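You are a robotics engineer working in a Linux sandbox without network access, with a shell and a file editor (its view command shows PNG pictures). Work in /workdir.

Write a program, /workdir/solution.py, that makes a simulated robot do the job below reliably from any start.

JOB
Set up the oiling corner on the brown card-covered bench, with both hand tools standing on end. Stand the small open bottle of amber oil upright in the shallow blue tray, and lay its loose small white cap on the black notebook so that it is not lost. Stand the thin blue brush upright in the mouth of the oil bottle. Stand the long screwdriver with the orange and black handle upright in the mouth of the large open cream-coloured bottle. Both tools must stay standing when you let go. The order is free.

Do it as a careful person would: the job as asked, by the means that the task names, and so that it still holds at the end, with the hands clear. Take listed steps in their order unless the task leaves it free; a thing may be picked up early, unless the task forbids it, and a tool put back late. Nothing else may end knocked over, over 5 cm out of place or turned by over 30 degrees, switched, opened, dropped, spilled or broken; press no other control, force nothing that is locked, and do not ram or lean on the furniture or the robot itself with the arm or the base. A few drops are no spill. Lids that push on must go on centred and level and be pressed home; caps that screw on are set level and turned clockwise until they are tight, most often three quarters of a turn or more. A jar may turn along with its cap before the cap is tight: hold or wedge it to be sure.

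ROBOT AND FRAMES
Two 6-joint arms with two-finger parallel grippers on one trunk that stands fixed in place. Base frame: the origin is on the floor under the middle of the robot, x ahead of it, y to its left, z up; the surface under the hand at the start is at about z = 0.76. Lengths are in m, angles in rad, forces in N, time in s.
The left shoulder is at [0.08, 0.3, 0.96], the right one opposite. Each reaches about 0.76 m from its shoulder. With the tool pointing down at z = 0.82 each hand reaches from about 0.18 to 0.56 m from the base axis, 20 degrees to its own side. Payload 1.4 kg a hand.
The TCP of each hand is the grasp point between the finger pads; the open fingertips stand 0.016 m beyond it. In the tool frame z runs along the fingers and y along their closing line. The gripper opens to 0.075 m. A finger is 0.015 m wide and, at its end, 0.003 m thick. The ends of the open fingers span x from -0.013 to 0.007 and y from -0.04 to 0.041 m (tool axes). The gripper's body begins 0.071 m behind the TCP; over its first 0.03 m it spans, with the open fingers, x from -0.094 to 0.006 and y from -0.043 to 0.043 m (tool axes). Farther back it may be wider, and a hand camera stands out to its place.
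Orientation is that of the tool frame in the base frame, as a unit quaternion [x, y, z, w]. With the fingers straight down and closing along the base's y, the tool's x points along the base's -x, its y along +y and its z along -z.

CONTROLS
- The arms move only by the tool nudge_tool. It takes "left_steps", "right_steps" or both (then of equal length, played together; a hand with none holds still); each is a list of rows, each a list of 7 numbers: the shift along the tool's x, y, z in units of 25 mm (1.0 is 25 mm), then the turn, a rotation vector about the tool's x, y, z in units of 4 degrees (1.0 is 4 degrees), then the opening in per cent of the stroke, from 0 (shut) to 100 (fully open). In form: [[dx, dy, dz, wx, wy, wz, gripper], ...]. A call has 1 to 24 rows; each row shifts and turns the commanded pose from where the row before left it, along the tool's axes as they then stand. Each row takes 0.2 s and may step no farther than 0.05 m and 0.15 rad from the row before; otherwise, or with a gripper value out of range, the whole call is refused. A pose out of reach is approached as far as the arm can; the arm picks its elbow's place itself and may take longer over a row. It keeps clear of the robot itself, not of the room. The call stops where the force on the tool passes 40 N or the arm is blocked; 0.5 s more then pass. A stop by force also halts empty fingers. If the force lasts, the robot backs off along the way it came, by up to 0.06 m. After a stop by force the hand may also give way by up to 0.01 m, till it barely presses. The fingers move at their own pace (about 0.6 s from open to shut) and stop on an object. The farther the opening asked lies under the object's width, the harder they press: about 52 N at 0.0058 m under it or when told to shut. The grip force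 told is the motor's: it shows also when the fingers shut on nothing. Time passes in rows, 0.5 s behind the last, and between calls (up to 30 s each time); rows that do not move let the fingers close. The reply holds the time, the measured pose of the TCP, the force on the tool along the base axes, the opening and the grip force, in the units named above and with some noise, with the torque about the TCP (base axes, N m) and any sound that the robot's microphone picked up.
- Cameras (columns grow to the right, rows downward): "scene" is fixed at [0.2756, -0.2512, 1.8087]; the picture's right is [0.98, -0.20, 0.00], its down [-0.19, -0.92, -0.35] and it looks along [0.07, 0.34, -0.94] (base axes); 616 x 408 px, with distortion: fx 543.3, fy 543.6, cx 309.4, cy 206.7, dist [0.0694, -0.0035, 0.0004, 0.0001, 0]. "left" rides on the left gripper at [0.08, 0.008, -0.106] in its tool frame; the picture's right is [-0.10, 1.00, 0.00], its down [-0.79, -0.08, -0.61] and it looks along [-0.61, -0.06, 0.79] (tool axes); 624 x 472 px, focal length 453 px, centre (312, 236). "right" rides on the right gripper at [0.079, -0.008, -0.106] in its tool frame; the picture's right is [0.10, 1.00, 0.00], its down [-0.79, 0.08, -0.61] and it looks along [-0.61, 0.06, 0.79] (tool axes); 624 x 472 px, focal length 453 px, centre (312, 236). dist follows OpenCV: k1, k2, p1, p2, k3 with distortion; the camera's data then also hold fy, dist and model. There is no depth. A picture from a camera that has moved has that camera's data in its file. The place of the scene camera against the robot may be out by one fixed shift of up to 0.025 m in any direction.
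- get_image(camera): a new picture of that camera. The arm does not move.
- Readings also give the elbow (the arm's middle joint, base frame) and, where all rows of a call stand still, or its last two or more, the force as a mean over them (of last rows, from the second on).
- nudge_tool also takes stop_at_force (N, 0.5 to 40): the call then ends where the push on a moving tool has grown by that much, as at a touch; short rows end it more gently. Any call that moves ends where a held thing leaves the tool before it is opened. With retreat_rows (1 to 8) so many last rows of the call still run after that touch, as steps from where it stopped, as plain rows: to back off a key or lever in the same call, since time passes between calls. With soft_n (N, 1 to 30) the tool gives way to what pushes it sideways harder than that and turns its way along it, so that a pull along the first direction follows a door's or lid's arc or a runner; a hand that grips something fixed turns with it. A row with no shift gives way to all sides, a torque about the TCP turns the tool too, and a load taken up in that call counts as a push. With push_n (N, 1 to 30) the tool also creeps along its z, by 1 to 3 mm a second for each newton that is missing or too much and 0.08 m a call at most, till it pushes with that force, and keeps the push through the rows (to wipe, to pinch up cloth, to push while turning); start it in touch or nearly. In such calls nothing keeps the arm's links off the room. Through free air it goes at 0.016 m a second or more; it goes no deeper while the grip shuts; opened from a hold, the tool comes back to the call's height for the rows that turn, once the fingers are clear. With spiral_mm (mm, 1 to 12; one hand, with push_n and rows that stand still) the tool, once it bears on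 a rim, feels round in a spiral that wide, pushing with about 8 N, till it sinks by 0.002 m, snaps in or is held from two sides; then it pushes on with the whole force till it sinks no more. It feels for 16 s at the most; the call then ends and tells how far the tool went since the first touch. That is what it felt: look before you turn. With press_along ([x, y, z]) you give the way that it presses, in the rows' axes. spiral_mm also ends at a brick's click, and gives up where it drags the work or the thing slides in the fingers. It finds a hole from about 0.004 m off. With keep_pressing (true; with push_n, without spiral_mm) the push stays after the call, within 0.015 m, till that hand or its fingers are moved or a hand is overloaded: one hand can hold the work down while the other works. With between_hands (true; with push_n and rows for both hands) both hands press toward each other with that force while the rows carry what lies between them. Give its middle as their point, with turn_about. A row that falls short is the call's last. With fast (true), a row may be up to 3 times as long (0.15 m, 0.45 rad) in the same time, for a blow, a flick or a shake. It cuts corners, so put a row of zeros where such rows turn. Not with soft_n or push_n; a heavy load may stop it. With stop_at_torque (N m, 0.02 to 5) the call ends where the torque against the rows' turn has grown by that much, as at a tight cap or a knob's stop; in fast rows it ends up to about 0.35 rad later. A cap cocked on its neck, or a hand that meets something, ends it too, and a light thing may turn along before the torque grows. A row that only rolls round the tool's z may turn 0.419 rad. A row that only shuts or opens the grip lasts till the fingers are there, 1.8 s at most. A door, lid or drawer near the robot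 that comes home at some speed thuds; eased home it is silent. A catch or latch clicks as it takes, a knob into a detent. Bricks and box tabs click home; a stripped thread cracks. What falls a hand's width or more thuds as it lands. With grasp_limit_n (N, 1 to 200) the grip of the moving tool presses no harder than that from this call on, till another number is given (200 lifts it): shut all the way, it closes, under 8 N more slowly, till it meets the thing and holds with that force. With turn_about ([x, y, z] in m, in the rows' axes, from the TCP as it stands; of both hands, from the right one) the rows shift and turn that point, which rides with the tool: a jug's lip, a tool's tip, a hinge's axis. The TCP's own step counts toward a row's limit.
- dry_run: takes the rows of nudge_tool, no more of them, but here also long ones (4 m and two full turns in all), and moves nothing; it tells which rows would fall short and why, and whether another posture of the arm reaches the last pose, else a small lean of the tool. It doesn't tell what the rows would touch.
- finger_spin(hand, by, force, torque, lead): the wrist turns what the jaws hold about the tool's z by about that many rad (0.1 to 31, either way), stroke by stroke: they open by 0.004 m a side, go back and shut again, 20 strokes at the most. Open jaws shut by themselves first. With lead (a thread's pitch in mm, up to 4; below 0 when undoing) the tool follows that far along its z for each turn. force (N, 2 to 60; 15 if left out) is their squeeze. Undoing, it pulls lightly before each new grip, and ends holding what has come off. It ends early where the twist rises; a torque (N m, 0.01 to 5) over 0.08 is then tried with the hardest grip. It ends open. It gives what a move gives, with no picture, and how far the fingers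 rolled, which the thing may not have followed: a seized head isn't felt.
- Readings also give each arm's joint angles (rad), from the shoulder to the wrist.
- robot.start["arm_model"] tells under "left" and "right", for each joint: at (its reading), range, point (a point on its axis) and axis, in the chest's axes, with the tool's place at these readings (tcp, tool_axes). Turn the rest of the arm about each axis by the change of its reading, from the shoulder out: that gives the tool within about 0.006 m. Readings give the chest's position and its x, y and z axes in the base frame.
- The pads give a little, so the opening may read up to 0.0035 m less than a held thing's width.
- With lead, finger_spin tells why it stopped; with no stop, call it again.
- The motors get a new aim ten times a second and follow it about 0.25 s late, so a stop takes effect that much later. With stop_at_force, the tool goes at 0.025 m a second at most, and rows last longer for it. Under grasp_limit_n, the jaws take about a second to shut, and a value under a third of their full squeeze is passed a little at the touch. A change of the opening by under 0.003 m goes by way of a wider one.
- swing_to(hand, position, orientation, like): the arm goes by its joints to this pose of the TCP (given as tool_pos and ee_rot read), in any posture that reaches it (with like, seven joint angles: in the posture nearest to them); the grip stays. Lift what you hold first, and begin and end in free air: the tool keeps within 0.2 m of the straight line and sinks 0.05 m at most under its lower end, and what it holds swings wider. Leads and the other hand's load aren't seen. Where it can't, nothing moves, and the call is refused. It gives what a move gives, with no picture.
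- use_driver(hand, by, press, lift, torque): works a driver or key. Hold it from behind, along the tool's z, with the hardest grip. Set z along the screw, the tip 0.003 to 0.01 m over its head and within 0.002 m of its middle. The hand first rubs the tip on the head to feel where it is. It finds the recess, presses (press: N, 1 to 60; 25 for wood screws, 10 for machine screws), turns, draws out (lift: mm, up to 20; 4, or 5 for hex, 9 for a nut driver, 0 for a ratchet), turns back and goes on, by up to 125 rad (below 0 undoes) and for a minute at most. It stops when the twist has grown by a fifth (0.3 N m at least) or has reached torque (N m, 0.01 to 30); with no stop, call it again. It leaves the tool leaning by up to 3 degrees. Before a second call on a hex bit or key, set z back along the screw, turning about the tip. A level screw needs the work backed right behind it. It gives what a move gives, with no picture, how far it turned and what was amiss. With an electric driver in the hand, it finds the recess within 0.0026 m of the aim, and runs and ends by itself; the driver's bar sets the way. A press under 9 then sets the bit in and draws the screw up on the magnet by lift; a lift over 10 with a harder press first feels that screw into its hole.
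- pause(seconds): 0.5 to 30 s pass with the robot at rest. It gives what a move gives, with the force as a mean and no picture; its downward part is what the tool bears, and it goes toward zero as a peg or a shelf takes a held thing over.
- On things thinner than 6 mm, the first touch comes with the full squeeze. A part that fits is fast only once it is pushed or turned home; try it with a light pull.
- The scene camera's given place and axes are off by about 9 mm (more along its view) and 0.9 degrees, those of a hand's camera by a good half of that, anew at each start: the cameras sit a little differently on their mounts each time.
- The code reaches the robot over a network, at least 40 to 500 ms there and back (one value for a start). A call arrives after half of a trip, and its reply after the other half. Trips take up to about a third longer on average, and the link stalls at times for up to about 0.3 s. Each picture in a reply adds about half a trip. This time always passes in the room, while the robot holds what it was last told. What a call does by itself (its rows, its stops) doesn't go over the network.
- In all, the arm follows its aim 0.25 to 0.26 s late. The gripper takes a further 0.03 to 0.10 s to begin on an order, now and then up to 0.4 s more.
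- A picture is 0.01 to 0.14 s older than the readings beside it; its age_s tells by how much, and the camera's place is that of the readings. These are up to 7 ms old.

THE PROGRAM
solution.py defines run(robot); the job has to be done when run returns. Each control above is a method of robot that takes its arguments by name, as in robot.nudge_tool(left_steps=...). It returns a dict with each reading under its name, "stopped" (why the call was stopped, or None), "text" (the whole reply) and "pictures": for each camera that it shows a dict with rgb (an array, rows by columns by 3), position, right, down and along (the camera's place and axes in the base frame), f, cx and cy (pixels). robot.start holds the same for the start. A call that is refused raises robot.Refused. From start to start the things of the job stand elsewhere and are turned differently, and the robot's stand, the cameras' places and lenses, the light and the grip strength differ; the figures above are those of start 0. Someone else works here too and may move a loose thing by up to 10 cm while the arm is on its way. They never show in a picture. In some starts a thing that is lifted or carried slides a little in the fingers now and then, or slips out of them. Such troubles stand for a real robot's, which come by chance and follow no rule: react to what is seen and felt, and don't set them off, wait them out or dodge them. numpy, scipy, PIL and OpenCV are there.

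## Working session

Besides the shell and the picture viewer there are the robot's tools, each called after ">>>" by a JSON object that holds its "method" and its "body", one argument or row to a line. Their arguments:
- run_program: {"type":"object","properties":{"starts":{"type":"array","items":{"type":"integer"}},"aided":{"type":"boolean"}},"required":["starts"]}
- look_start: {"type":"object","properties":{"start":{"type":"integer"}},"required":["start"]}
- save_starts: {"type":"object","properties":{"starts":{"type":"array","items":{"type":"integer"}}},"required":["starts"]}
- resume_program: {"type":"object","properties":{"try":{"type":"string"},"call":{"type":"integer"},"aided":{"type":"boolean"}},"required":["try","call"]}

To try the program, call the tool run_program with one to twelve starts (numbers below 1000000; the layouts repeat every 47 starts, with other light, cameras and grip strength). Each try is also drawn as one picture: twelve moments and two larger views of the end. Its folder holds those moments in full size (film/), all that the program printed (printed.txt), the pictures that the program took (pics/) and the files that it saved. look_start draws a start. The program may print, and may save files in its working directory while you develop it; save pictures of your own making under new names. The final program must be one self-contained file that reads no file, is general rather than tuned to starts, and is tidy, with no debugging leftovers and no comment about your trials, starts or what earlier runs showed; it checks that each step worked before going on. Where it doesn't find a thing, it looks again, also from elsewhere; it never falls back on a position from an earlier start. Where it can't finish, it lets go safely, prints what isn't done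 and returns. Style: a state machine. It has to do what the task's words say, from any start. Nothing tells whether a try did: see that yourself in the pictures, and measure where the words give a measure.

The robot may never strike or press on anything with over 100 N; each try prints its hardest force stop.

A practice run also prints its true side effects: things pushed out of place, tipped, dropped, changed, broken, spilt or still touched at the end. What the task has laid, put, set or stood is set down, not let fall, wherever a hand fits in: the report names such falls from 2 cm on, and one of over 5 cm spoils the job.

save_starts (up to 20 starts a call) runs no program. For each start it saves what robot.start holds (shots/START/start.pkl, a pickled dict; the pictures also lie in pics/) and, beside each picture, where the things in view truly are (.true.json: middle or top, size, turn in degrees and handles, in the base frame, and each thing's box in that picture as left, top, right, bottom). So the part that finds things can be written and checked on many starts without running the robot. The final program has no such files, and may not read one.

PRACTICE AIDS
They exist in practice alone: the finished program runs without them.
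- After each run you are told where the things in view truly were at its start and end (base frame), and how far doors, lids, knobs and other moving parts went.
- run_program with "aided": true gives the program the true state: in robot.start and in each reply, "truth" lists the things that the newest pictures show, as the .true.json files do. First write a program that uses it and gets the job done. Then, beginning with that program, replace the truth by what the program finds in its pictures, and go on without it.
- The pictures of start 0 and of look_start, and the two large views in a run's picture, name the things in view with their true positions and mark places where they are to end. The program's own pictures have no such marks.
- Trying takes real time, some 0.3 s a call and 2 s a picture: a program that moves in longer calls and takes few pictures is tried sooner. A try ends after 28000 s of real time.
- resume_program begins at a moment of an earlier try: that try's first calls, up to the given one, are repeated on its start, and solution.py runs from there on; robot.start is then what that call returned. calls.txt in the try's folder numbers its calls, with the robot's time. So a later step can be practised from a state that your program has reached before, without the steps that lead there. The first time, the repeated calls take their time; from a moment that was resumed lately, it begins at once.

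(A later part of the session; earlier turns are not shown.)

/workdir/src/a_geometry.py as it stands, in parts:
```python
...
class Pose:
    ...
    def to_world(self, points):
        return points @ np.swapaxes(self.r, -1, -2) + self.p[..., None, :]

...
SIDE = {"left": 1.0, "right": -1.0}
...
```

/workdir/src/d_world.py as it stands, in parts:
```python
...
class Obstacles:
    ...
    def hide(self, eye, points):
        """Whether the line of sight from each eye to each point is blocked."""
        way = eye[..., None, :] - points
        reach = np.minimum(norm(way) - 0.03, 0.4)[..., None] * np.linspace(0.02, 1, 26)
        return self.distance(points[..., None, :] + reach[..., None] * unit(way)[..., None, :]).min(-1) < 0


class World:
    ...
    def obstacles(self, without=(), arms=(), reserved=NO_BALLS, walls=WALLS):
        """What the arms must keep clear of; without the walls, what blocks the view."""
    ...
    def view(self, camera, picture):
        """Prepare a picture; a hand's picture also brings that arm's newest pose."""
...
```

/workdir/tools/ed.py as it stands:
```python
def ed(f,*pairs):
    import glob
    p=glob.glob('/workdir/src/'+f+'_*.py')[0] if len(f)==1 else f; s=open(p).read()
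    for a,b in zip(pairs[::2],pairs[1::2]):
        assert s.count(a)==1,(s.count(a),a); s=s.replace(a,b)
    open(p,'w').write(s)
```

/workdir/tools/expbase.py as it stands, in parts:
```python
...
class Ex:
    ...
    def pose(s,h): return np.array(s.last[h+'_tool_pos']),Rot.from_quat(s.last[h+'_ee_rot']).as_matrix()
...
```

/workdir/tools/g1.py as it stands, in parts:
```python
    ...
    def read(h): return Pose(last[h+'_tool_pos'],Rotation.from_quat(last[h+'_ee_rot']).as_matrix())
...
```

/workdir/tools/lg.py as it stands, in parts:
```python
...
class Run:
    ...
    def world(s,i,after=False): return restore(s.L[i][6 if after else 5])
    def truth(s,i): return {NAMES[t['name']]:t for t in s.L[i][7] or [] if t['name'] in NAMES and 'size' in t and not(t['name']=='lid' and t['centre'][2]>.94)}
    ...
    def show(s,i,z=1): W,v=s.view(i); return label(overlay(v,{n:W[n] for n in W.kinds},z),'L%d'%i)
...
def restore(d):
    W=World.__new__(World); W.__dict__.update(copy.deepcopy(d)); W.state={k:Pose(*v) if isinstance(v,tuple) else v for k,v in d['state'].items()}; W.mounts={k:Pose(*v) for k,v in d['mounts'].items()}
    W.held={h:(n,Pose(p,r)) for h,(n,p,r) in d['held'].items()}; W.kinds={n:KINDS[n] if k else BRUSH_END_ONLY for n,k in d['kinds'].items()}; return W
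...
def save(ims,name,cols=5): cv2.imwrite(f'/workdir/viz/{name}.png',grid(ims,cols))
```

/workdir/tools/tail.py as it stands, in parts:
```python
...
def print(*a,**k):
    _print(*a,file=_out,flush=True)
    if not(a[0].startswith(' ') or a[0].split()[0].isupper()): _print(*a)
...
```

```bash
cd /workdir; export OMP_NUM_THREADS=1 OPENBLAS_NUM_THREADS=1; cd tools; python - <<'E'
from ed import ed
ed('c','self.hidden, self.least_shown = lambda points: np.zeros(len(points), bool), 0.45','self.blockers, self.least_shown = None, 0.45',
'''            keep = (edge[:, 2] > kind.front) & ~self.hidden(pose.to_world(edge))
''','''            keep = edge[:, 2] > kind.front
            if self.blockers:
                keep &= ~self.blockers.hide(self.camera.p, pose.to_world(edge))
''')
ed('d','''        others = self.obstacles([name], [hand for hand in SIDE if camera in SIDE and hand != camera], walls=())
        view.hidden = lambda points: others.hide(view.camera.p, points)
''','''        view.blockers = self.obstacles([name], [hand for hand in SIDE if camera in SIDE and hand != camera], walls=())
''','plain.hidden, plain.least_shown = lambda points: np.zeros(len(points), bool), 0.75','plain.blockers, plain.least_shown = None, 0.75',
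'plain.hidden, plain.least_shown = view.hidden, 0.6','plain.blockers, plain.least_shown = view.blockers, 0.6')
E
cd ..; grep -n hidden src/*.py tools/*.py; sed -i 's/for x in glob.glob(.\/workdir\/runs\/.+a+.\*.))/for x in glob.glob("\/workdir\/runs\/"+a+("" if "start" in a else "*")) if glob.glob(x+"\/log.pkl"))/' tools/t_truth.py; python tools/t_truth.py 018;  cut -c1-150 runs/018_start5/dev.txt | sed -n 1,150p
```

```text
src/c_vision.py:91:        """For each outline: tone, grain, unhidden points along it in the thing's frame, their normals in the picture."""
src/e_planning.py:234:        hidden = self.world.obstacles(without, [other(self.hand)], walls=()).hide(cameras.p[k], points).mean(-1)
src/e_planning.py:235:        merit = 5 * np.minimum(gaps, 0.06) - 4 * hidden - 3 * distance[k] - 0.1 * norm(q[k] - self.world.q[self.hand])
018_start10
  L49 c153 reach/brush screwdriver [ 0.311 -0.151  0.775 79.   ] d [25. 24.  0.  1.]
  L84 c284 choose/cap notebook [   0.35     0.12     0.768 -180.   ] d [   0.    0.    0. -360.]
  END oil-tray [2. 1.] cap-nb [ 4.  4. 13.] brush [ 0.  1. 11.] 90 scr [ 0.  3. 84.] 90
018_start13
  L16 c46 choose/cap tray [ 0.48   0.006  0.769 84.   ] d [10. -4.  0. -6.]
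  END oil-tray [1. 0.] cap-nb [-3. -1. 13.] brush [-1. -1. 11.] 94 scr [-1.  2. 84.] 87
018_start18
  END oil-tray [-1. -4.] cap-nb [ 6.  3. 13.] brush [ 0.  1. 11.] 90 scr [-1.  2. 81.] 101
018_start4
  END oil-tray [-1.  1.] cap-nb [ 0. -3. 13.] brush [ 2.  4. 11.] 89 scr [-3.  0. 82.] 92
018_start5
  L16 c49 choose/cap tray [ 0.468 -0.089  0.769 89.   ] d [-2.  1.  0. -1.]
  L17 c51 reach/cap basket [  0.635   0.105   0.814 108.   ] d [8. 9. 0. 0.]
  L24 c81 choose/cap tray [ 0.468 -0.084  0.769 88.   ] d [ 0.  5.  0. -1.]
  L65 c240 reach/screwdriver screwdriver [  0.301  -0.182   0.775 -93.   ] d [ -6. -52.  -2.   0.]
  L74 c274 choose/cap notebook [  0.325   0.15    0.768 166.   ] d [ 0.  2.  0. -1.]
  END oil-tray [-4. -3.] cap-nb [-1. -1. 13.] brush [ 2.  0. 11.] 90 scr [-2.  1. 82.] 95
018_start7
  END oil-tray [3. 6.] cap-nb [ 3. -1. 13.] brush [ 1. -2. 11.] 90 scr [-2. -2. 83.] 97
SURVEY None c4 t9 cpu0  
   L0 c5 s tra!0.93/1.0 bas!0.97/1.0 not!0.99/1.0 glu!0.95/1.0 oil!0.74/1.0 cap!0.89/1.0 scr!0.88/1.0 bru!0.93/1.0 tap!0.98/1.0 sho!0.81/1.0
   L1 c6 s tra+0.98/1.0 not+0.99/1.0 glu+0.94/1.0 oil+0.78/0.8 cap+0.90/1.0 scr+0.91/1.0 bru+0.93/1.0
   L2 c9 l tra+0.97/0.8 scr-0.57/0.2 bru+0.94/0.7
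   L3 c12 l tra+0.78/0.3 glu+0.85/0.8
   L4 c14 l bru+1.00/1.0
   L5 c17 l tra+0.97/0.5 glu+0.65/0.8 oil+0.89/0.6
   L6 c19 l scr+0.76/1.0 bru+1.00/1.0
   L7 c23 r tra+1.00/0.8 cap+0.71/1.0
   L8 c25 r tra-0.40/0.2 glu+0.72/1.0 oil+0.85/0.5 bru+0.99/0.6
   L9 c27 r scr+0.86/0.7 bru+0.99/1.0
   L10 c29 r tra+1.00/0.5 glu+0.94/0.8 oil+0.82/0.8
   L11 c31 r tra+1.00/0.9 glu+0.75/0.3 cap-0.58/0.6 scr+0.90/1.0 bru+0.99/0.9
CHOOSE None c31 t83 cpu18  
   L12 c33 s tra+0.99/1.0 not+0.98/1.0 glu+0.93/1.0 oil+0.78/0.8 cap+0.90/1.0 scr+0.90/1.0 bru+0.93/1.0
FIND cap c33 t88 cpu18  
PLAN cap c33 t88 cpu18  
REACH cap c33 t88 cpu22 right cap m1.79 w28 tilt29 
   L13 c36 s tra+1.00/1.0 not+0.95/0.8 glu+0.92/1.0 oil+0.79/0.8 scr-0.44/0.2 bru+0.91/1.0
   L14 c37 r tra+1.00/0.7 cap+0.74/1.0
      settle 3.0: 3.1 1.4 strain 4.2 err [-1.3 -0.4 -0.1]
      settle 3.0: 36.5 2.5 strain 3.7 err [-0.9  1.3 -2. ]
   L15 c40 r tra+0.99/0.6 cap!0.78/1.0 scr-0.49/0.2
      settle 1.7: 132.7 2.5 1.1 strain 4.6 err [ 0.4 -1.  -0.1]
      settle 2.0: 8.7 4.5 3.7 strain 11.5 err [1.2 1.6 3.1]
GRASP cap c44 t108 cpu23  
grasp: the fingers don't hold the white cap
RECOVER cap c45 t112 cpu23  
CHOOSE cap c47 t117 cpu23  
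   L16 c49 s tra+0.99/1.0 not+0.98/1.0 glu+0.93/1.0 oil+0.78/0.8 cap!0.91/0.8 scr+0.90/1.0 bru+0.92/1.0
FIND cap c49 t121 cpu24  
PLAN cap c49 t121 cpu24  
REACH cap c49 t121 cpu28 right cap m1.80 w28 tilt29 
   L17 c51 s tra+0.99/1.0 not+0.95/0.8 glu+0.91/1.0 oil+0.78/0.8 scr-0.43/0.2 bru+0.91/1.0
   L18 c52 r tra+1.00/0.7 cap+0.72/1.0
      settle 3.0: 4.3 1.6 strain 4.4 err [ 0.2  0.4 -1.5]
      settle 3.0: 34.6 2.0 strain 2.7 err [0.3 1.7 0.9]
   L19 c55 r tra+0.99/0.6 cap!0.77/1.0
      settle 1.7: 133.8 2.1 0.7 strain 4.3 err [ 0.2 -0.1  0.7]
      settle 2.0: 9.5 1.5 strain 4.0 err [-0.5 -0.9 -1. ]
GRASP cap c58 t139 cpu28  
grasp: the fingers don't hold the white cap
RECOVER cap c59 t143 cpu28  
CHOOSE cap c61 t148 cpu28  
   L20 c63 s tra+1.00/1.0 not+0.98/1.0 glu+0.93/1.0 oil+0.78/0.8 cap!0.89/0.8 scr+0.91/1.0 bru+0.93/1.0
FIND cap c63 t152 cpu29  
PLAN cap c63 t152 cpu29  
REACH cap c63 t152 cpu53 right cap m1.80 w28 tilt29 
   L21 c65 s tra+0.99/1.0 not+0.94/0.8 glu+0.92/1.0 oil+0.79/0.8 scr-0.43/0.2 bru+0.91/1.0
   L22 c66 r tra+1.00/0.7 cap+0.72/1.0
      settle 3.0: 2.2 strain 3.3 err [-0.8 -2.  -0.6]
      settle 3.0: 35.9 3.4 0.9 strain 7.0 err [-0.2 -0.5 -0.7]
   L23 c69 r tra+0.99/0.6 cap!0.81/1.0 scr-0.50/0.2
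      settle 1.7: 132.2 2.6 2.3 2.2 5.3 1.7 strain 9.5 err [-0.2 -1.6  0.1]
      settle 2.0: 9.2 10.0 2.7 strain 9.3 err [-0.3 -0.8 -2.6]
GRASP cap c76 t172 cpu54  
grasp: the fingers don't hold the white cap
RECOVER cap c77 t176 cpu54  
CHOOSE cap c79 t182 cpu54  
   L24 c81 s tra+0.98/1.0 not+0.98/1.0 glu+0.93/1.0 oil+0.78/0.8 cap!0.90/0.8 scr+0.90/1.0 bru+0.92/1.0
FIND oil c81 t186 cpu55  
PLAN oil c81 t186 cpu55  
REACH oil c81 t186 cpu59 left glue m1.16 w27 tilt70 
   L25 c85 s tra+0.89/0.4 not+0.95/0.5 glu+0.94/0.9 oil+0.77/0.8 cap+0.92/1.0 scr+0.91/1.0 bru+0.92/1.0
   L26 c86 l glu+0.75/0.7
      settle 3.0: 1.4 strain 1.6 err [-0.9 -0.9 -0.7]
      settle 3.0: 35.1 2.6 strain 2.4 err [ 1.5  1.4 -1.5]
   L27 c88 l glu+0.68/0.7
      settle 1.7: 16.5 2.6 6.4 1.5 strain 13.1 err [ 0.3 -1.1  0.9]
      settle 2.0: 8.4 7.6 2.4 strain 4.4 err [ 0.   0.8 -2.3]
GRASP oil c93 t215 cpu60  
      settle 4.0: 25.0 19.1 6.2 strain 24.0 err [ 0.  -0.  -6.2]
   L28 c97 l glu+0.75/0.5
CARRY oil c97 t220 cpu60 width 0.0261 
   L29 c99 l glu+0.69/0.5
ALIGN oil c99 t224 cpu60 width 0.0261 
   L30 c100 s tra-0.51/0.2 not+0.82/0.4 oil+0.78/0.8 cap+0.91/0.7 scr+0.90/1.0 bru+0.93/1.0
      settle 1.5: 21.0 1.2 strain 1.7 err [-0.2 -0.7 -0. ]
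LOWER oil c101 t228 cpu61  
      settle 2.0: 8.0 2.6 4.6 1.6 strain 13.0 err [ 1.1 -1.1  0.3]
      settle 2.0: 8.5 2.8 2.4 2.7 strain 16.1 err [1.9 0.7 1.7]
      settle 1.5: 10.9 7.1 2.1 strain 3.6 err [-0.6  0.6 -1.9]
LET_GO oil c109 t236 cpu61 width 0.0261 
CHOOSE oil c111 t240 cpu61  
   L31 c114 s tra+0.97/1.0 not+0.98/1.0 glu+0.97/1.0 oil+0.78/0.8 cap+0.91/1.0 scr+0.90/1.0 bru+0.93/1.0
FIND oil c114 t247 cpu61  
PLAN oil c114 t247 cpu61  
REACH oil c114 t247 cpu62 right oil m1.59 w22 tilt40 
   L32 c117 s tra+0.96/0.9 not+0.98/1.0 glu-0.43/0.2 cap+0.93/1.0 scr+0.88/1.0 bru+0.96/0.5
   L33 c118 r oil+0.90/0.6
      settle 3.0: 3.5 2.4 strain 6.0 err [-0.8 -0.8  2.1]
      settle 3.0: 37.5 2.2 strain 9.0 err [-1.1  1.8 -0.6]
   L34 c121 r oil+0.93/0.6
      settle 1.7: 15.7 1.2 strain 8.1 err [-0.7  1.   0.1]
      settle 2.0: 9.9 1.8 strain 4.4 err [ 1.7 -0.4 -0.1]
GRASP oil c123 t261 cpu63  
      settle 4.0: 25.0 7.8 7.9 strain 6.2 err [2.9 3.5 6.4]
   L35 c127 r oil+0.81/0.7
CARRY oil c127 t267 cpu63 width 0.0215 
   L36 c129 r glu+0.71/0.5 oil+0.81/0.7
ALIGN oil c129 t273 cpu64 width 0.0215 
   L37 c130 s not+0.98/1.0 glu+0.94/0.9 cap+0.91/0.6 scr+0.92/0.7 bru-0.47/0.2
   L38 c134 l tra+0.95/0.8 glu+0.95/0.5 oil+0.64/1.0 cap+0.93/0.8
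      settle 1.5: 11.9 4.2 1.0 strain 4.9 err [ 0.8 -0.3 -0.5]
LOWER oil c136 t287 cpu65  
      settle 2.0: 12.5 2.1 3.8 3.7 strain 14.4 err [-1.8 -2.4 -2.2]
      settle 2.0: 11.2 5.4 1.6 strain 3.2 err [-0.7 -1.4  0.4]
      settle 1.5: 9.5 2.5 2.5 strain 2.8 err [ 0.1 -0.1 -2.5]
LET_GO oil c143 t296 cpu65 width 0.0215 
CHOOSE oil c145 t299 cpu65  
   L39 c149 s tra+0.96/1.0 not+0.98/1.0 glu+0.96/1.0 oil+0.65/1.0 cap+0.92/1.0 scr+0.90/1.0 bru+0.92/1.0
FIND oil c149 t313 cpu66  
CHOOSE oil c149 t313 cpu66  
   L40 c150 s tra+0.94/1.0 not+0.98/1.0 glu+0.96/1.0 oil+0.63/1.0 cap+0.93/1.0 scr+0.90/1.0 bru+0.93/1.0
FIND brush c150 t313 cpu66  
PLAN brush c150 t313 cpu66  
REACH brush c150 t313 cpu67 right brush m1.44 w9 tilt5 
   L41 c153 s tra+0.90/0.6 not+0.98/1.0 glu+0.92/1.0 oil+0.59/0.5 cap+0.91/0.6 scr+0.92/0.5
   L42 c154 r tra+0.80/0.3 bru+0.98/0.4
      settle 3.0: 4.1 0.8 strain 4.3 err [-0.2  0.8  0. ]
      settle 3.0: 36.1 1.9 strain 6.5 err [1.1 1.6 0.2]
   L43 c157 r tra-0.59/0.3 bru+1.00/0.5
      settle 1.7: 15.9 1.5 strain 5.5 err [-1.4  0.3  0.1]
      settle 3.5: 10.8 2.6 strain 7.7 err [-0.2  0.4  2.5]
GRASP brush c159 t331 cpu68  
      settle 4.0: 40.0 4.3 1.4 strain 1.4 err [-0.7  0.4  1.1]
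   L44 c163 r tra+0.97/0.4 scr-0.47/0.2 bru+0.86/0.4
CARRY brush c163 t336 cpu68 width 0.0078 
   L45 c166 r bru+0.69/0.4
ALIGN brush c166 t347 cpu69 width 0.0078 
   L46 c167 s tra+0.95/0.5 not+0.98/0.9 glu+0.91/1.0
   L47 c169 l tra+0.96/0.7 glu-0.46/0.2 oil+0.81/0.9 cap+0.89/1.0 bru+0.71/1.0
   L48 c172 l tra-0.50/0.2 glu-0.63/0.4 oil+0.86/0.8 cap+0.74/1.0 scr+0.73/1.0 bru+0.76/0.7
      settle 1.5: 10.3 1.2 strain 3.4 err [-0.8 -0.2  0.6]
   L49 c174 s tra+0.87/0.4 not+0.91/0.6 glu+0.91/1.0
   L50 c175 l tra-0.47/0.2 glu+0.65/0.4 oil+0.86/0.8 cap+0.73/1.0 scr+0.71/1.0 bru+0.81/0.7
   L51 c178 l tra+0.98/0.7 glu-0.49/0.2 oil+0.87/0.9 cap+0.82/1.0 bru+0.73/0.8
      settle 1.5: 5.1 1.0 strain 4.2 err [ 0.5 -0.3 -0.8]
LOWER brush c179 t447 cpu107  
      settle 2.0: 18.4 2.6 1.4 strain 5.6 err [ 1.1  0.5 -0.7]
      settle 2.0: 18.5 2.1 0.8 strain 3.2 err [ 0.6  0.3 -0.4]
      settle 2.0: 18.8 2.4 4.8 1.3 strain 8.2 err [ 1.2  0.  -0.6]
      settle 2.0: 18.6 3.1 2.6 1.4 strain 6.2 err [-0.9 -0.3 -1. ]
      settle 2.0: 18.2 3.5 1.5 strain 2.9 err [-0.   0.9 -1.2]
      settle 1.5: 7.8 2.7 strain 3.9 err [ 1.  -0.   2.5]
LET_GO brush c192 t465 cpu107 width 0.0078 
CHOOSE brush c194 t468 cpu107  
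   L52 c197 s tra+0.94/1.0 not+0.98/1.0 glu+0.95/1.0 oil+0.59/1.0 cap+0.92/1.0 scr+0.90/1.0 bru+0.96/0.6
FIND brush c197 t478 cpu108  
   L53 c200 r not-0.60/0.3 oil+0.79/0.6 cap+0.83/0.7 bru+1.00/0.6
```

```bash
cd /workdir; export OMP_NUM_THREADS=1 OPENBLAS_NUM_THREADS=1; sed -i 's/W.__dict__.update(copy.deepcopy(d));/W.__dict__.update(copy.deepcopy(d)); W.__dict__.setdefault("taken_from",[np.array([.52,-.12,BENCH])]);/' tools/lg.py; python - <<'E'
exec(open('/workdir/tools/lg.py').read())
R=Run('018_start5'); R2=Run('018_start13')
print([ (i,e[2]) for i,e in enumerate(R2.L[:20])])
save([R.show(14),R.show(15),R2.show(14),R2.show(15)],'a',2)
E
sed -n 14,40p runs/018_start13/dev.txt | cut -c1-150
```

```text
[(0, 'scene'), (1, 'scene'), (2, 'left'), (3, 'left'), (4, 'left'), (5, 'left'), (6, 'left'), (7, 'right'), (8, 'right'), (9, 'right'), (10, 'right'), (11, 'right'), (12, 'scene'), (13, 'scene'), (14, 'left'), (15, 'left'), (16, 'scene'), (17, 'scene'), (18, 'left'), (19, 'left')]
CHOOSE None c29 t71 cpu12  
   L12 c31 s tra+0.93/1.0 not+0.99/1.0 glu+0.89/1.0 oil+0.66/0.9 cap+0.88/1.0 scr+0.79/1.0 bru+0.82/1.0
FIND cap c31 t76 cpu12  
PLAN cap c31 t76 cpu12  
REACH cap c31 t76 cpu15 left cap m1.80 w28 tilt29 
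   L13 c34 s tra+0.94/0.5 not-0.58/0.3 glu+0.89/1.0 oil+0.66/0.9 scr+0.77/1.0 bru+0.82/1.0
   L14 c35 l tra+0.79/0.8 cap+0.76/1.0 scr+0.61/0.8 bru+0.96/0.8
      settle 3.0: 3.0 1.2 strain 4.7 err [ 0.8 -0.6 -0.7]
      settle 3.0: 35.2 4.0 1.8 strain 2.4 err [ 0.3 -0.5 -1.7]
   L15 c39 l tra+0.66/0.5 cap!0.72/1.0 scr!0.75/0.7 bru+0.93/0.5
      settle 1.7: 91.6 1.4 strain 3.6 err [-0.1 -0.4  1.3]
      settle 2.0: 10.0 0.3 strain 3.7 err [ 0.1  0.1 -0. ]
GRASP cap c41 t100 cpu21  
grasp: the fingers don't hold the white cap
RECOVER cap c42 t105 cpu21  
CHOOSE cap c44 t110 cpu21  
   L16 c46 s tra+0.94/1.0 not+0.99/1.0 glu+0.89/1.0 oil+0.66/0.9 cap!0.88/0.9 scr!0.76/1.0 bru+0.80/1.0
FIND cap c46 t115 cpu22  
PLAN cap c46 t115 cpu22  
REACH cap c46 t115 cpu26 left cap m1.80 w28 tilt29 
   L17 c48 s tra+0.93/0.6 not+0.88/0.4 glu+0.89/1.0 oil+0.66/0.9 scr+0.76/1.0 bru+0.80/1.0
   L18 c49 l tra+0.87/0.8 cap+0.75/1.0 scr-0.46/0.2 bru+0.95/0.9
      settle 3.0: 1.9 strain 5.2 err [ 1.3  1.4 -0.2]
      settle 3.0: 36.5 1.7 strain 2.4 err [-0.3 -1.7  0.2]
   L19 c51 l tra+0.94/0.6 cap+0.68/1.0 bru+0.95/0.9
      settle 1.7: 15.1 1.4 strain 3.2 err [-1.2 -0.5  0.4]
      settle 2.0: 9.3 0.5 strain 3.0 err [-0.   0.  -0.4]
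```

View /workdir/viz/a.png

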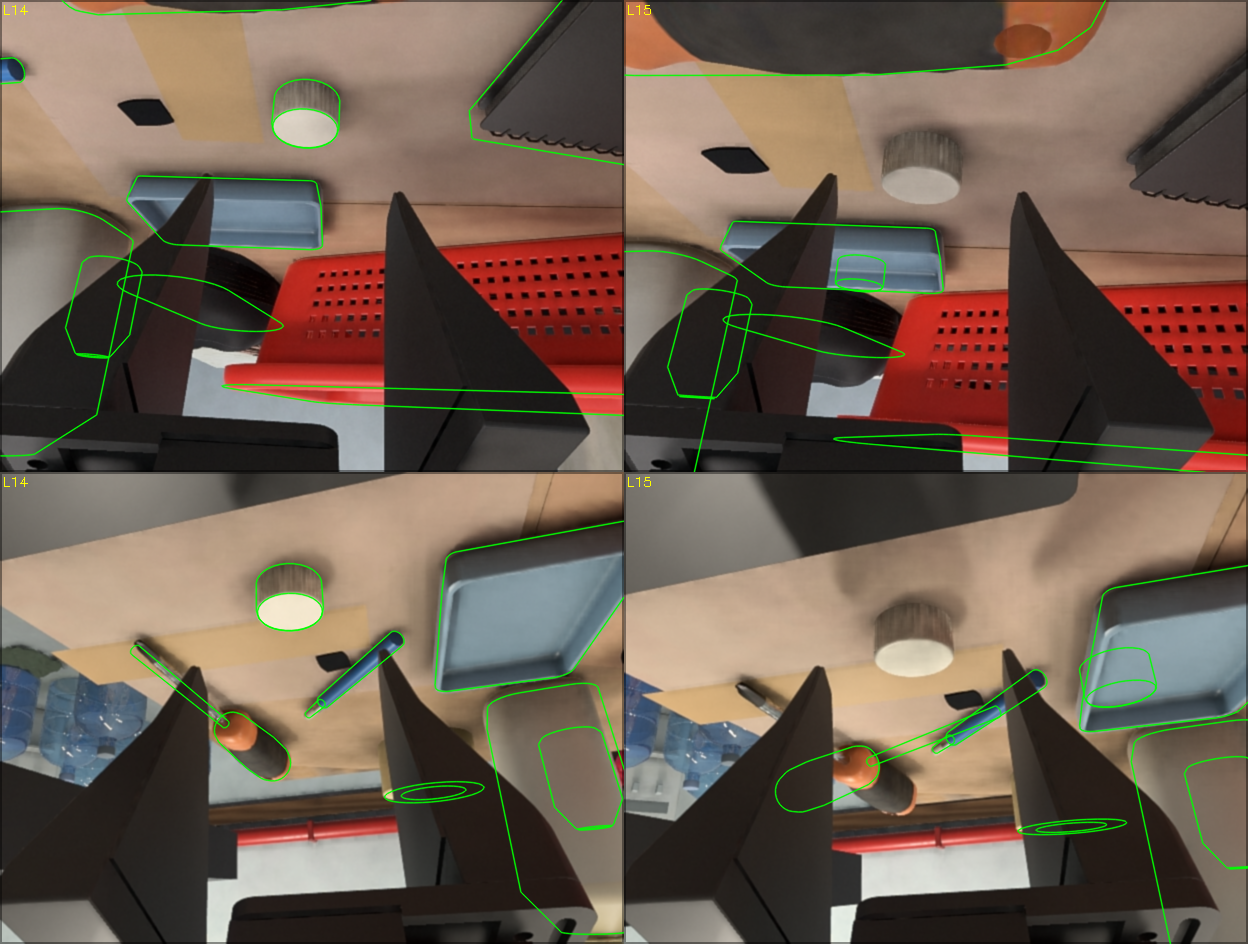

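```bash
cd /workdir; export OMP_NUM_THREADS=1 OPENBLAS_NUM_THREADS=1; python - <<'E'
exec(open('/workdir/tools/lg.py').read())
R=Run('018_start5')
for i in range(24,33):
    W=R.world(i,True); t=R.truth(i).get('glue'); print(i,R.L[i][2],W['glue'].p,W['glue'].r[:,2],'oil',W['oil'].p,t and (t['centre'],t['tilt'],t['yaw']))
for s in R.S:
    if 81<=s[1]<=114: W=restore(s[4]); print(s[1:4],W['glue'].p,W['glue'].r[:,2])
E
sed -n '/FIND brush/,$p' runs/018_start7/dev.txt | cut -c1-150 | sed -n 20,175p
```

```text
24 scene [ 0.519 -0.235  0.761] [-0.002  0.004  1.   ] oil [ 0.615 -0.242  0.76 ] ([0.508, -0.224, 0.846], 0, 98.0)
25 scene [ 0.519 -0.235  0.761] [-0.001  0.003  1.   ] oil [ 0.615 -0.242  0.76 ] ([0.508, -0.224, 0.846], 0, 98.0)
26 left [ 0.519 -0.235  0.761] [-0.001  0.003  1.   ] oil [ 0.615 -0.242  0.76 ] ([0.508, -0.224, 0.846], 0, 98.0)
27 left [ 0.519 -0.235  0.761] [-0.002  0.003  1.   ] oil [ 0.615 -0.242  0.76 ] ([0.508, -0.224, 0.846], 0, 98.0)
28 left [ 0.522 -0.24   0.782] [-0.044 -0.015  0.999] oil [ 0.614 -0.242  0.76 ] ([0.509, -0.223, 0.863], 2, 99.0)
29 left [ 0.488 -0.213  0.785] [-0.085 -0.104  0.991] oil [ 0.614 -0.242  0.761] ([0.473, -0.195, 0.874], 2, 101.0)
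30 scene [ 0.488 -0.213  0.785] [-0.085 -0.104  0.991] oil [ 0.614 -0.242  0.76 ] ([0.473, -0.195, 0.874], 2, 101.0)
31 scene [ 0.478 -0.207  0.761] [-0.002  0.004  1.   ] oil [ 0.615 -0.243  0.761] ([0.467, -0.195, 0.846], 0, 99.0)
32 scene [ 0.478 -0.207  0.761] [-0.002  0.004  1.   ] oil [ 0.615 -0.243  0.761] ([0.467, -0.195, 0.846], 0, 99.0)
(81, 'find', 'oil') [ 0.519 -0.235  0.761] [-0.002  0.004  1.   ]
(81, 'plan', 'oil') [ 0.519 -0.235  0.761] [-0.002  0.004  1.   ]
(81, 'reach', 'oil') [ 0.519 -0.235  0.761] [-0.002  0.004  1.   ]
(93, 'grasp', 'oil') [ 0.519 -0.235  0.761] [-0.002  0.003  1.   ]
(97, 'carry', 'oil') [ 0.522 -0.24   0.782] [-0.044 -0.015  0.999]
(99, 'align', 'oil') [ 0.488 -0.213  0.785] [-0.085 -0.104  0.991]
(101, 'lower', 'oil') [ 0.486 -0.215  0.786] [-0.009 -0.     1.   ]
(109, 'let_go', 'oil') [ 0.484 -0.215  0.759] [-0.001  0.005  1.   ]
(111, 'choose', 'oil') [ 0.485 -0.215  0.761] [-0.002  0.003  1.   ]
(114, 'find', 'oil') [ 0.478 -0.207  0.761] [-0.002  0.004  1.   ]
(114, 'plan', 'oil') [ 0.478 -0.207  0.761] [-0.002  0.004  1.   ]
(114, 'reach', 'oil') [ 0.478 -0.207  0.761] [-0.002  0.004  1.   ]
      settle 2.0: 9.4 1.7 strain 8.1 err [-0.1  0.3 -1.7]
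      settle 2.0: 6.3 1.6 strain 7.8 err [-1.4 -0.8  0.1]
      settle 1.5: 9.3 1.8 6.3 strain 1.1 err [ 0.3 -2.7  5.7]
LET_GO brush c116 t228 cpu56 width 0.0075 
CHOOSE brush c118 t231 cpu56  
   L36 c121 s tra+0.96/0.9 not+0.99/1.0 glu+0.91/1.0 oil+0.57/1.0 cap+0.94/1.0 scr+0.81/1.0 bru+0.81/1.0
FIND brush c121 t238 cpu56  
PLAN brush c121 t238 cpu56  
REACH brush c121 t238 cpu57 right brush m1.74 w9 tilt29 
   L37 c124 s tra+0.99/0.9 not+0.99/1.0 glu+0.89/1.0 oil+0.57/1.0 cap+0.94/1.0 scr+0.81/1.0 bru+0.82/0.6
   L38 c125 r tra+0.99/0.6 scr+0.85/0.4 bru+0.96/1.0
      settle 3.0: 2.6 strain 4.9 err [-1.4 -1.3  1.8]
      settle 3.0: 38.4 1.2 strain 4.0 err [-0.5 -0.7 -0.8]
   L39 c127 r tra+0.98/0.5 scr+0.61/0.3 bru+0.93/1.0
      settle 1.7: 16.4 1.0 strain 4.0 err [ 0.5 -0.5 -0.7]
      settle 3.5: 9.6 1.9 strain 4.5 err [ 0.3 -0.1  1.9]
GRASP brush c129 t254 cpu59  
      settle 4.0: 40.0 4.1 1.8 strain 2.9 err [0.4 1.2 1.2]
   L40 c133 r tra+0.99/0.6 oil-0.38/0.2
CARRY brush c133 t259 cpu59 width 0.0075 
   L41 c136 r glu+0.74/0.3
ALIGN brush c136 t270 cpu60 width 0.0075 
   L42 c137 s tra+0.99/0.6 not+0.98/0.6 glu+0.89/1.0 oil+0.61/0.5 cap+0.98/0.6 scr+0.89/0.8
   L43 c140 l tra+0.94/0.6 glu+0.87/0.5 oil+0.74/0.8 bru+0.78/1.0
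   L44 c142 l tra+0.96/0.7 glu+0.67/0.5 oil+0.77/0.9 bru+0.78/0.9
      settle 1.5: 2.5 1.0 strain 2.6 err [0.6 0.8 0.4]
LOWER brush c143 t282 cpu61  
      settle 2.0: 19.6 0.8 strain 7.4 err [-0.6 -0.5  0.3]
      settle 2.0: 19.5 0.5 strain 7.4 err [-0.2  0.4  0.1]
      settle 2.0: 19.3 0.9 strain 6.2 err [-0.4 -0.6  0.6]
      settle 2.0: 19.8 0.8 strain 7.2 err [-0.2 -0.5 -0.7]
      settle 2.0: 18.5 1.1 strain 8.0 err [0.2 0.8 0.8]
      settle 1.5: 9.8 3.0 strain 3.9 err [-1.4 -1.6 -2.2]
LET_GO brush c149 t290 cpu61 width 0.0075 
CHOOSE brush c151 t294 cpu61  
   L45 c155 s tra+0.96/0.9 not+0.99/1.0 glu+0.91/1.0 oil+0.60/1.0 cap+0.94/1.0 scr+0.80/1.0 bru+0.98/0.6
FIND brush c155 t306 cpu61  
   L46 c157 l glu-0.64/0.3 oil+0.88/0.5 bru+0.99/0.6
find: the left arm did not get where it was sent
RECOVER brush c158 t318 cpu62  
CHOOSE brush c158 t318 cpu62  
      TEXT ['left hand out of reach, approached as far as the arm can: row 5 (row 5: joint 4 at its end (1 is at the shoulder); short by 0.036 m and 0
choose: the left arm did not get where it was sent
RECOVER brush c159 t320 cpu63  
CHOOSE brush c159 t320 cpu63  
      TEXT ['left hand out of reach, approached as far as the arm can: row 5 (row 5: joint 4 at its end (1 is at the shoulder); short by 0.021 m and 0
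choose: the left arm did not get where it was sent
RECOVER brush c160 t322 cpu63  
CHOOSE brush c160 t322 cpu63  
      TEXT ['left hand out of reach, approached as far as the arm can: row 9 (row 9: joint 4 at its end (1 is at the shoulder); short by 0.009 m and 0
choose: the left arm did not get where it was sent
RECOVER brush c161 t325 cpu63  
CHOOSE brush c161 t325 cpu63  
choose: the left arm did not get where it was sent
RECOVER brush c162 t329 cpu63  
CHOOSE brush c162 t329 cpu63  
   L47 c164 s tra+0.96/0.9 not+0.99/1.0 glu+0.91/1.0 oil+0.61/1.0 cap+0.94/1.0 scr+0.81/1.0 bru+0.99/0.6
FIND screwdriver c164 t330 cpu63  
PLAN screwdriver c164 t330 cpu63  
REACH screwdriver c164 t330 cpu65 left screwdriver m1.87 w32 tilt2 
   L48 c167 s tra+0.96/0.9 not+0.99/0.8 glu+0.91/1.0 oil+0.60/1.0 cap+0.91/1.0 bru+0.99/0.6
   L49 c168 l scr+0.92/0.7
      settle 3.0: 5.5 6.1 1.8 strain 11.4 err [-1.1  1.4 -0.4]
      settle 3.0: 35.7 6.0 0.9 strain 3.8 err [0.2 0.5 0.1]
   L50 c173 l scr+0.91/0.8
      settle 1.7: 15.6 2.1 1.6 strain 4.0 err [1.3 1.  0.1]
      settle 2.0: 9.2 2.7 2.7 strain 8.8 err [-1.2  2.2 -0.9]
GRASP screwdriver c177 t349 cpu65  
      settle 4.0: 40.0 6.6 1.9 strain 12.1 err [ 0.  -1.8  0.5]
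   L51 c181 l scr+0.85/0.5
CARRY screwdriver c181 t354 cpu66 width 0.0325 
   L52 c184 l scr+0.77/0.5
ALIGN screwdriver c184 t363 cpu66 width 0.0325 
   L53 c185 s tra+0.71/0.3 not+1.00/0.6 oil+0.64/0.7 cap+0.93/1.0 bru+0.98/0.6
   L54 c188 r glu+0.76/0.9 scr+0.92/0.6
   L55 c191 r tra+0.96/0.8 not-0.52/0.2 glu+0.83/0.6 oil+0.78/0.4 scr+0.97/0.5 bru+0.85/0.3
      settle 1.5: 6.5 0.9 strain 7.3 err [-0.6  0.5 -0.5]
LOWER screwdriver c192 t379 cpu67  
      settle 2.0: 22.3 10.4 strain 24.9 err [  1.4  -1.3 -10.2]
lower: the screwdriver has met something
RECOVER screwdriver c193 t381 cpu68  
   L56 c196 s tra+0.64/0.3 not+1.00/0.6 oil+0.62/0.6 cap+0.93/1.0 bru+0.98/0.6
CARRY screwdriver c196 t428 cpu104 width 0.0325 
   L57 c198 l scr+0.77/0.5
ALIGN screwdriver c198 t461 cpu104 width 0.0325 
   L58 c199 s tra+0.95/0.5 not+1.00/0.6 oil+0.60/1.0 cap+0.94/1.0 bru+0.98/0.6
   L59 c201 r glu+0.84/0.9 scr+0.96/0.5
   L60 c204 r tra+1.00/0.7 glu+0.88/0.8 scr+0.96/0.5
      settle 1.5: 7.0 1.6 0.9 strain 9.4 err [-0.1  0.3 -0.8]
LOWER screwdriver c206 t477 cpu106  
      settle 2.0: 22.0 18.6 strain 31.3 err [  0.9  -3.3 -18.3]
lower: the screwdriver has met something
RECOVER screwdriver c207 t479 cpu106  
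   L61 c210 s tra+0.95/0.6 not+1.00/0.6 oil+0.59/1.0 cap+0.94/1.0 bru+0.98/0.6
CARRY screwdriver c210 t486 cpu106 width 0.0325 
   L62 c213 l scr+0.82/0.5
ALIGN screwdriver c213 t495 cpu106 width 0.0322 
   L63 c214 s tra+0.97/0.9 not+0.99/0.8 glu+0.91/1.0 oil+0.59/1.0 cap+0.93/1.0 bru+0.97/0.6
      settle 1.5: 12.1 6.5 4.5 2.5 1.3 strain 8.5 err [ 0.8 -0.7  0.7]
LOWER screwdriver c218 t501 cpu107  
      settle 2.0: 13.8 1.0 strain 4.5 err [ 0.2 -0.2  0.3]
      settle 2.0: 13.3 1.8 strain 5.8 err [1.  0.2 1.5]
      settle 1.5: 10.6 1.2 strain 6.7 err [-1.  -0.7  0.4]
LET_GO screwdriver c221 t505 cpu107 width 0.0322 
CHOOSE screwdriver c223 t508 cpu107  
   L64 c226 s tra+0.97/0.9 not+0.99/1.0 glu+0.91/1.0 oil+0.60/1.0 cap+0.94/1.0 scr+0.88/1.0 bru+0.98/0.6
FIND screwdriver c226 t515 cpu107  
PLAN screwdriver c226 t515 cpu107  
REACH screwdriver c226 t515 cpu109 left screwdriver m1.85 w32 tilt0 
   L65 c229 s tra+0.98/0.9 not+1.00/0.8 glu+0.91/1.0 oil+0.59/1.0 cap+0.93/1.0 bru+0.97/0.6
   L66 c230 l scr+0.93/0.8
      settle 3.0: 3.6 7.8 5.0 2.1 strain 6.8 err [-1.5  0.1 -1.4]
      settle 3.0: 34.6 4.8 4.0 3.8 2.5 strain 9.6 err [ 1.  -1.4  1.8]
   L67 c238 l scr+0.91/0.8
      settle 1.7: 16.7 5.8 9.6 1.6 strain 10.1 err [-0.6 -1.2  1. ]
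      settle 2.0: 10.1 3.4 2.3 strain 6.9 err [-0.4 -1.9  1.2]
GRASP screwdriver c243 t539 cpu110  
      settle 4.0: 40.0 8.9 0.8 strain 13.9 err [ 0.8 -0.3  0.1]
   L68 c247 l scr+0.84/0.6
CARRY screwdriver c247 t544 cpu111 width 0.0328 
   L69 c250 l scr+0.79/0.6
ALIGN screwdriver c250 t553 cpu111 width 0.0328 
   L70 c251 s tra+0.97/0.8 not+1.00/0.7 oil+0.60/1.0 cap+0.94/1.0 bru+0.98/0.6
   L71 c253 r glu+0.73/0.8 scr+0.87/0.8
   L72 c255 r tra+0.98/0.8 not+1.00/0.5 glu+0.79/0.6 oil+0.86/0.4 scr+0.84/0.8
align: the left arm did not get where it was sent
RECOVER screwdriver c258 t568 cpu112  
   L73 c260 s tra+0.96/0.8 not+1.00/0.7 oil+0.60/1.0 cap+0.95/1.0 bru+0.98/0.6
CARRY screwdriver c260 t574 cpu113 width 0.0328 
   L74 c262 l scr+0.81/0.6
ALIGN screwdriver c262 t576 cpu113 width 0.0328 
   L75 c263 s tra+0.95/0.6 not+1.00/0.6 oil+0.60/1.0 cap+0.94/1.0 bru+0.98/0.6
   L76 c265 r glu+0.87/0.9 scr+0.88/0.5
   L77 c268 r tra+0.96/0.8 not+1.00/0.5 glu+0.88/0.7 oil+0.71/0.3 scr+0.94/0.6
      settle 1.5: 24.8 5.4 strain 34.0 err [ 0.7  0.5 -5.4]
   L78 c270 s tra+0.95/0.6 not+1.00/0.6 oil+0.59/1.0 cap+0.93/1.0 bru+0.97/0.6
   L79 c271 r tra+0.97/0.8 not+1.00/0.5 glu+0.85/0.7 oil+0.71/0.3 scr+0.96/0.6
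   L80 c273 r glu+0.80/1.0 scr+0.92/0.6
      settle 1.5: 6.0 12.9 3.0 3.4 2.7 4.6 20.4 strain 32.5 err [  0.2  -1.9 -20.4]
LOWER screwdriver c279 t606 cpu115  
      settle 2.0: 3.5 4.6 strain 28.1 err [0.9 1.1 4.4]
      settle 2.0: 27.2 7.9 strain 25.0 err [-0.9 -1.6 -7.6]
      settle 2.0: 15.3 1.6 strain 25.3 err [-0.2  1.2 -1.1]
      settle 2.0: 21.7 19.4 3.4 3.3 strain 10.9 err [-0.7 -1.2 -3. ]
      settle 2.0: 19.9 5.2 1.8 strain 5.4 err [-1.5 -0.5 -0.8]
   L81 c288 s tra+0.95/0.7 not+1.00/0.6 oil+0.60/1.0 cap+0.92/1.0 bru+0.97/0.6
   L82 c289 r glu+0.80/0.8 scr+0.74/0.7
   L83 c292 r tra+0.70/0.3 glu+0.81/0.7 oil-0.08/0.2 scr+0.82/0.6 bru-0.46/0.7
      settle 0.8: 4.6 2.2 2.3 1.4 strain 23.2 err [-0.4 -0.7 -1.1]
      settle 1.5: 4.0 5.9 strain 5.9 err [ 0.4 -0.8  5.8]
LET_GO screwdriver c296 t630 cpu116 width 0.0325 
CHOOSE screwdriver c298 t634 cpu116  lean 0.6
   L84 c303 s tra+0.96/0.9 not+0.98/1.0 glu+0.86/0.7 oil+0.60/1.0 cap+0.95/1.0 scr-0.50/0.8 bru+0.98/0.6
FIND screwdriver c303 t649 cpu117  
   L85 c305 r glu+0.72/0.7 scr+0.92/0.7
   L86 c307 r glu+0.70/0.8 scr+0.69/0.7
```

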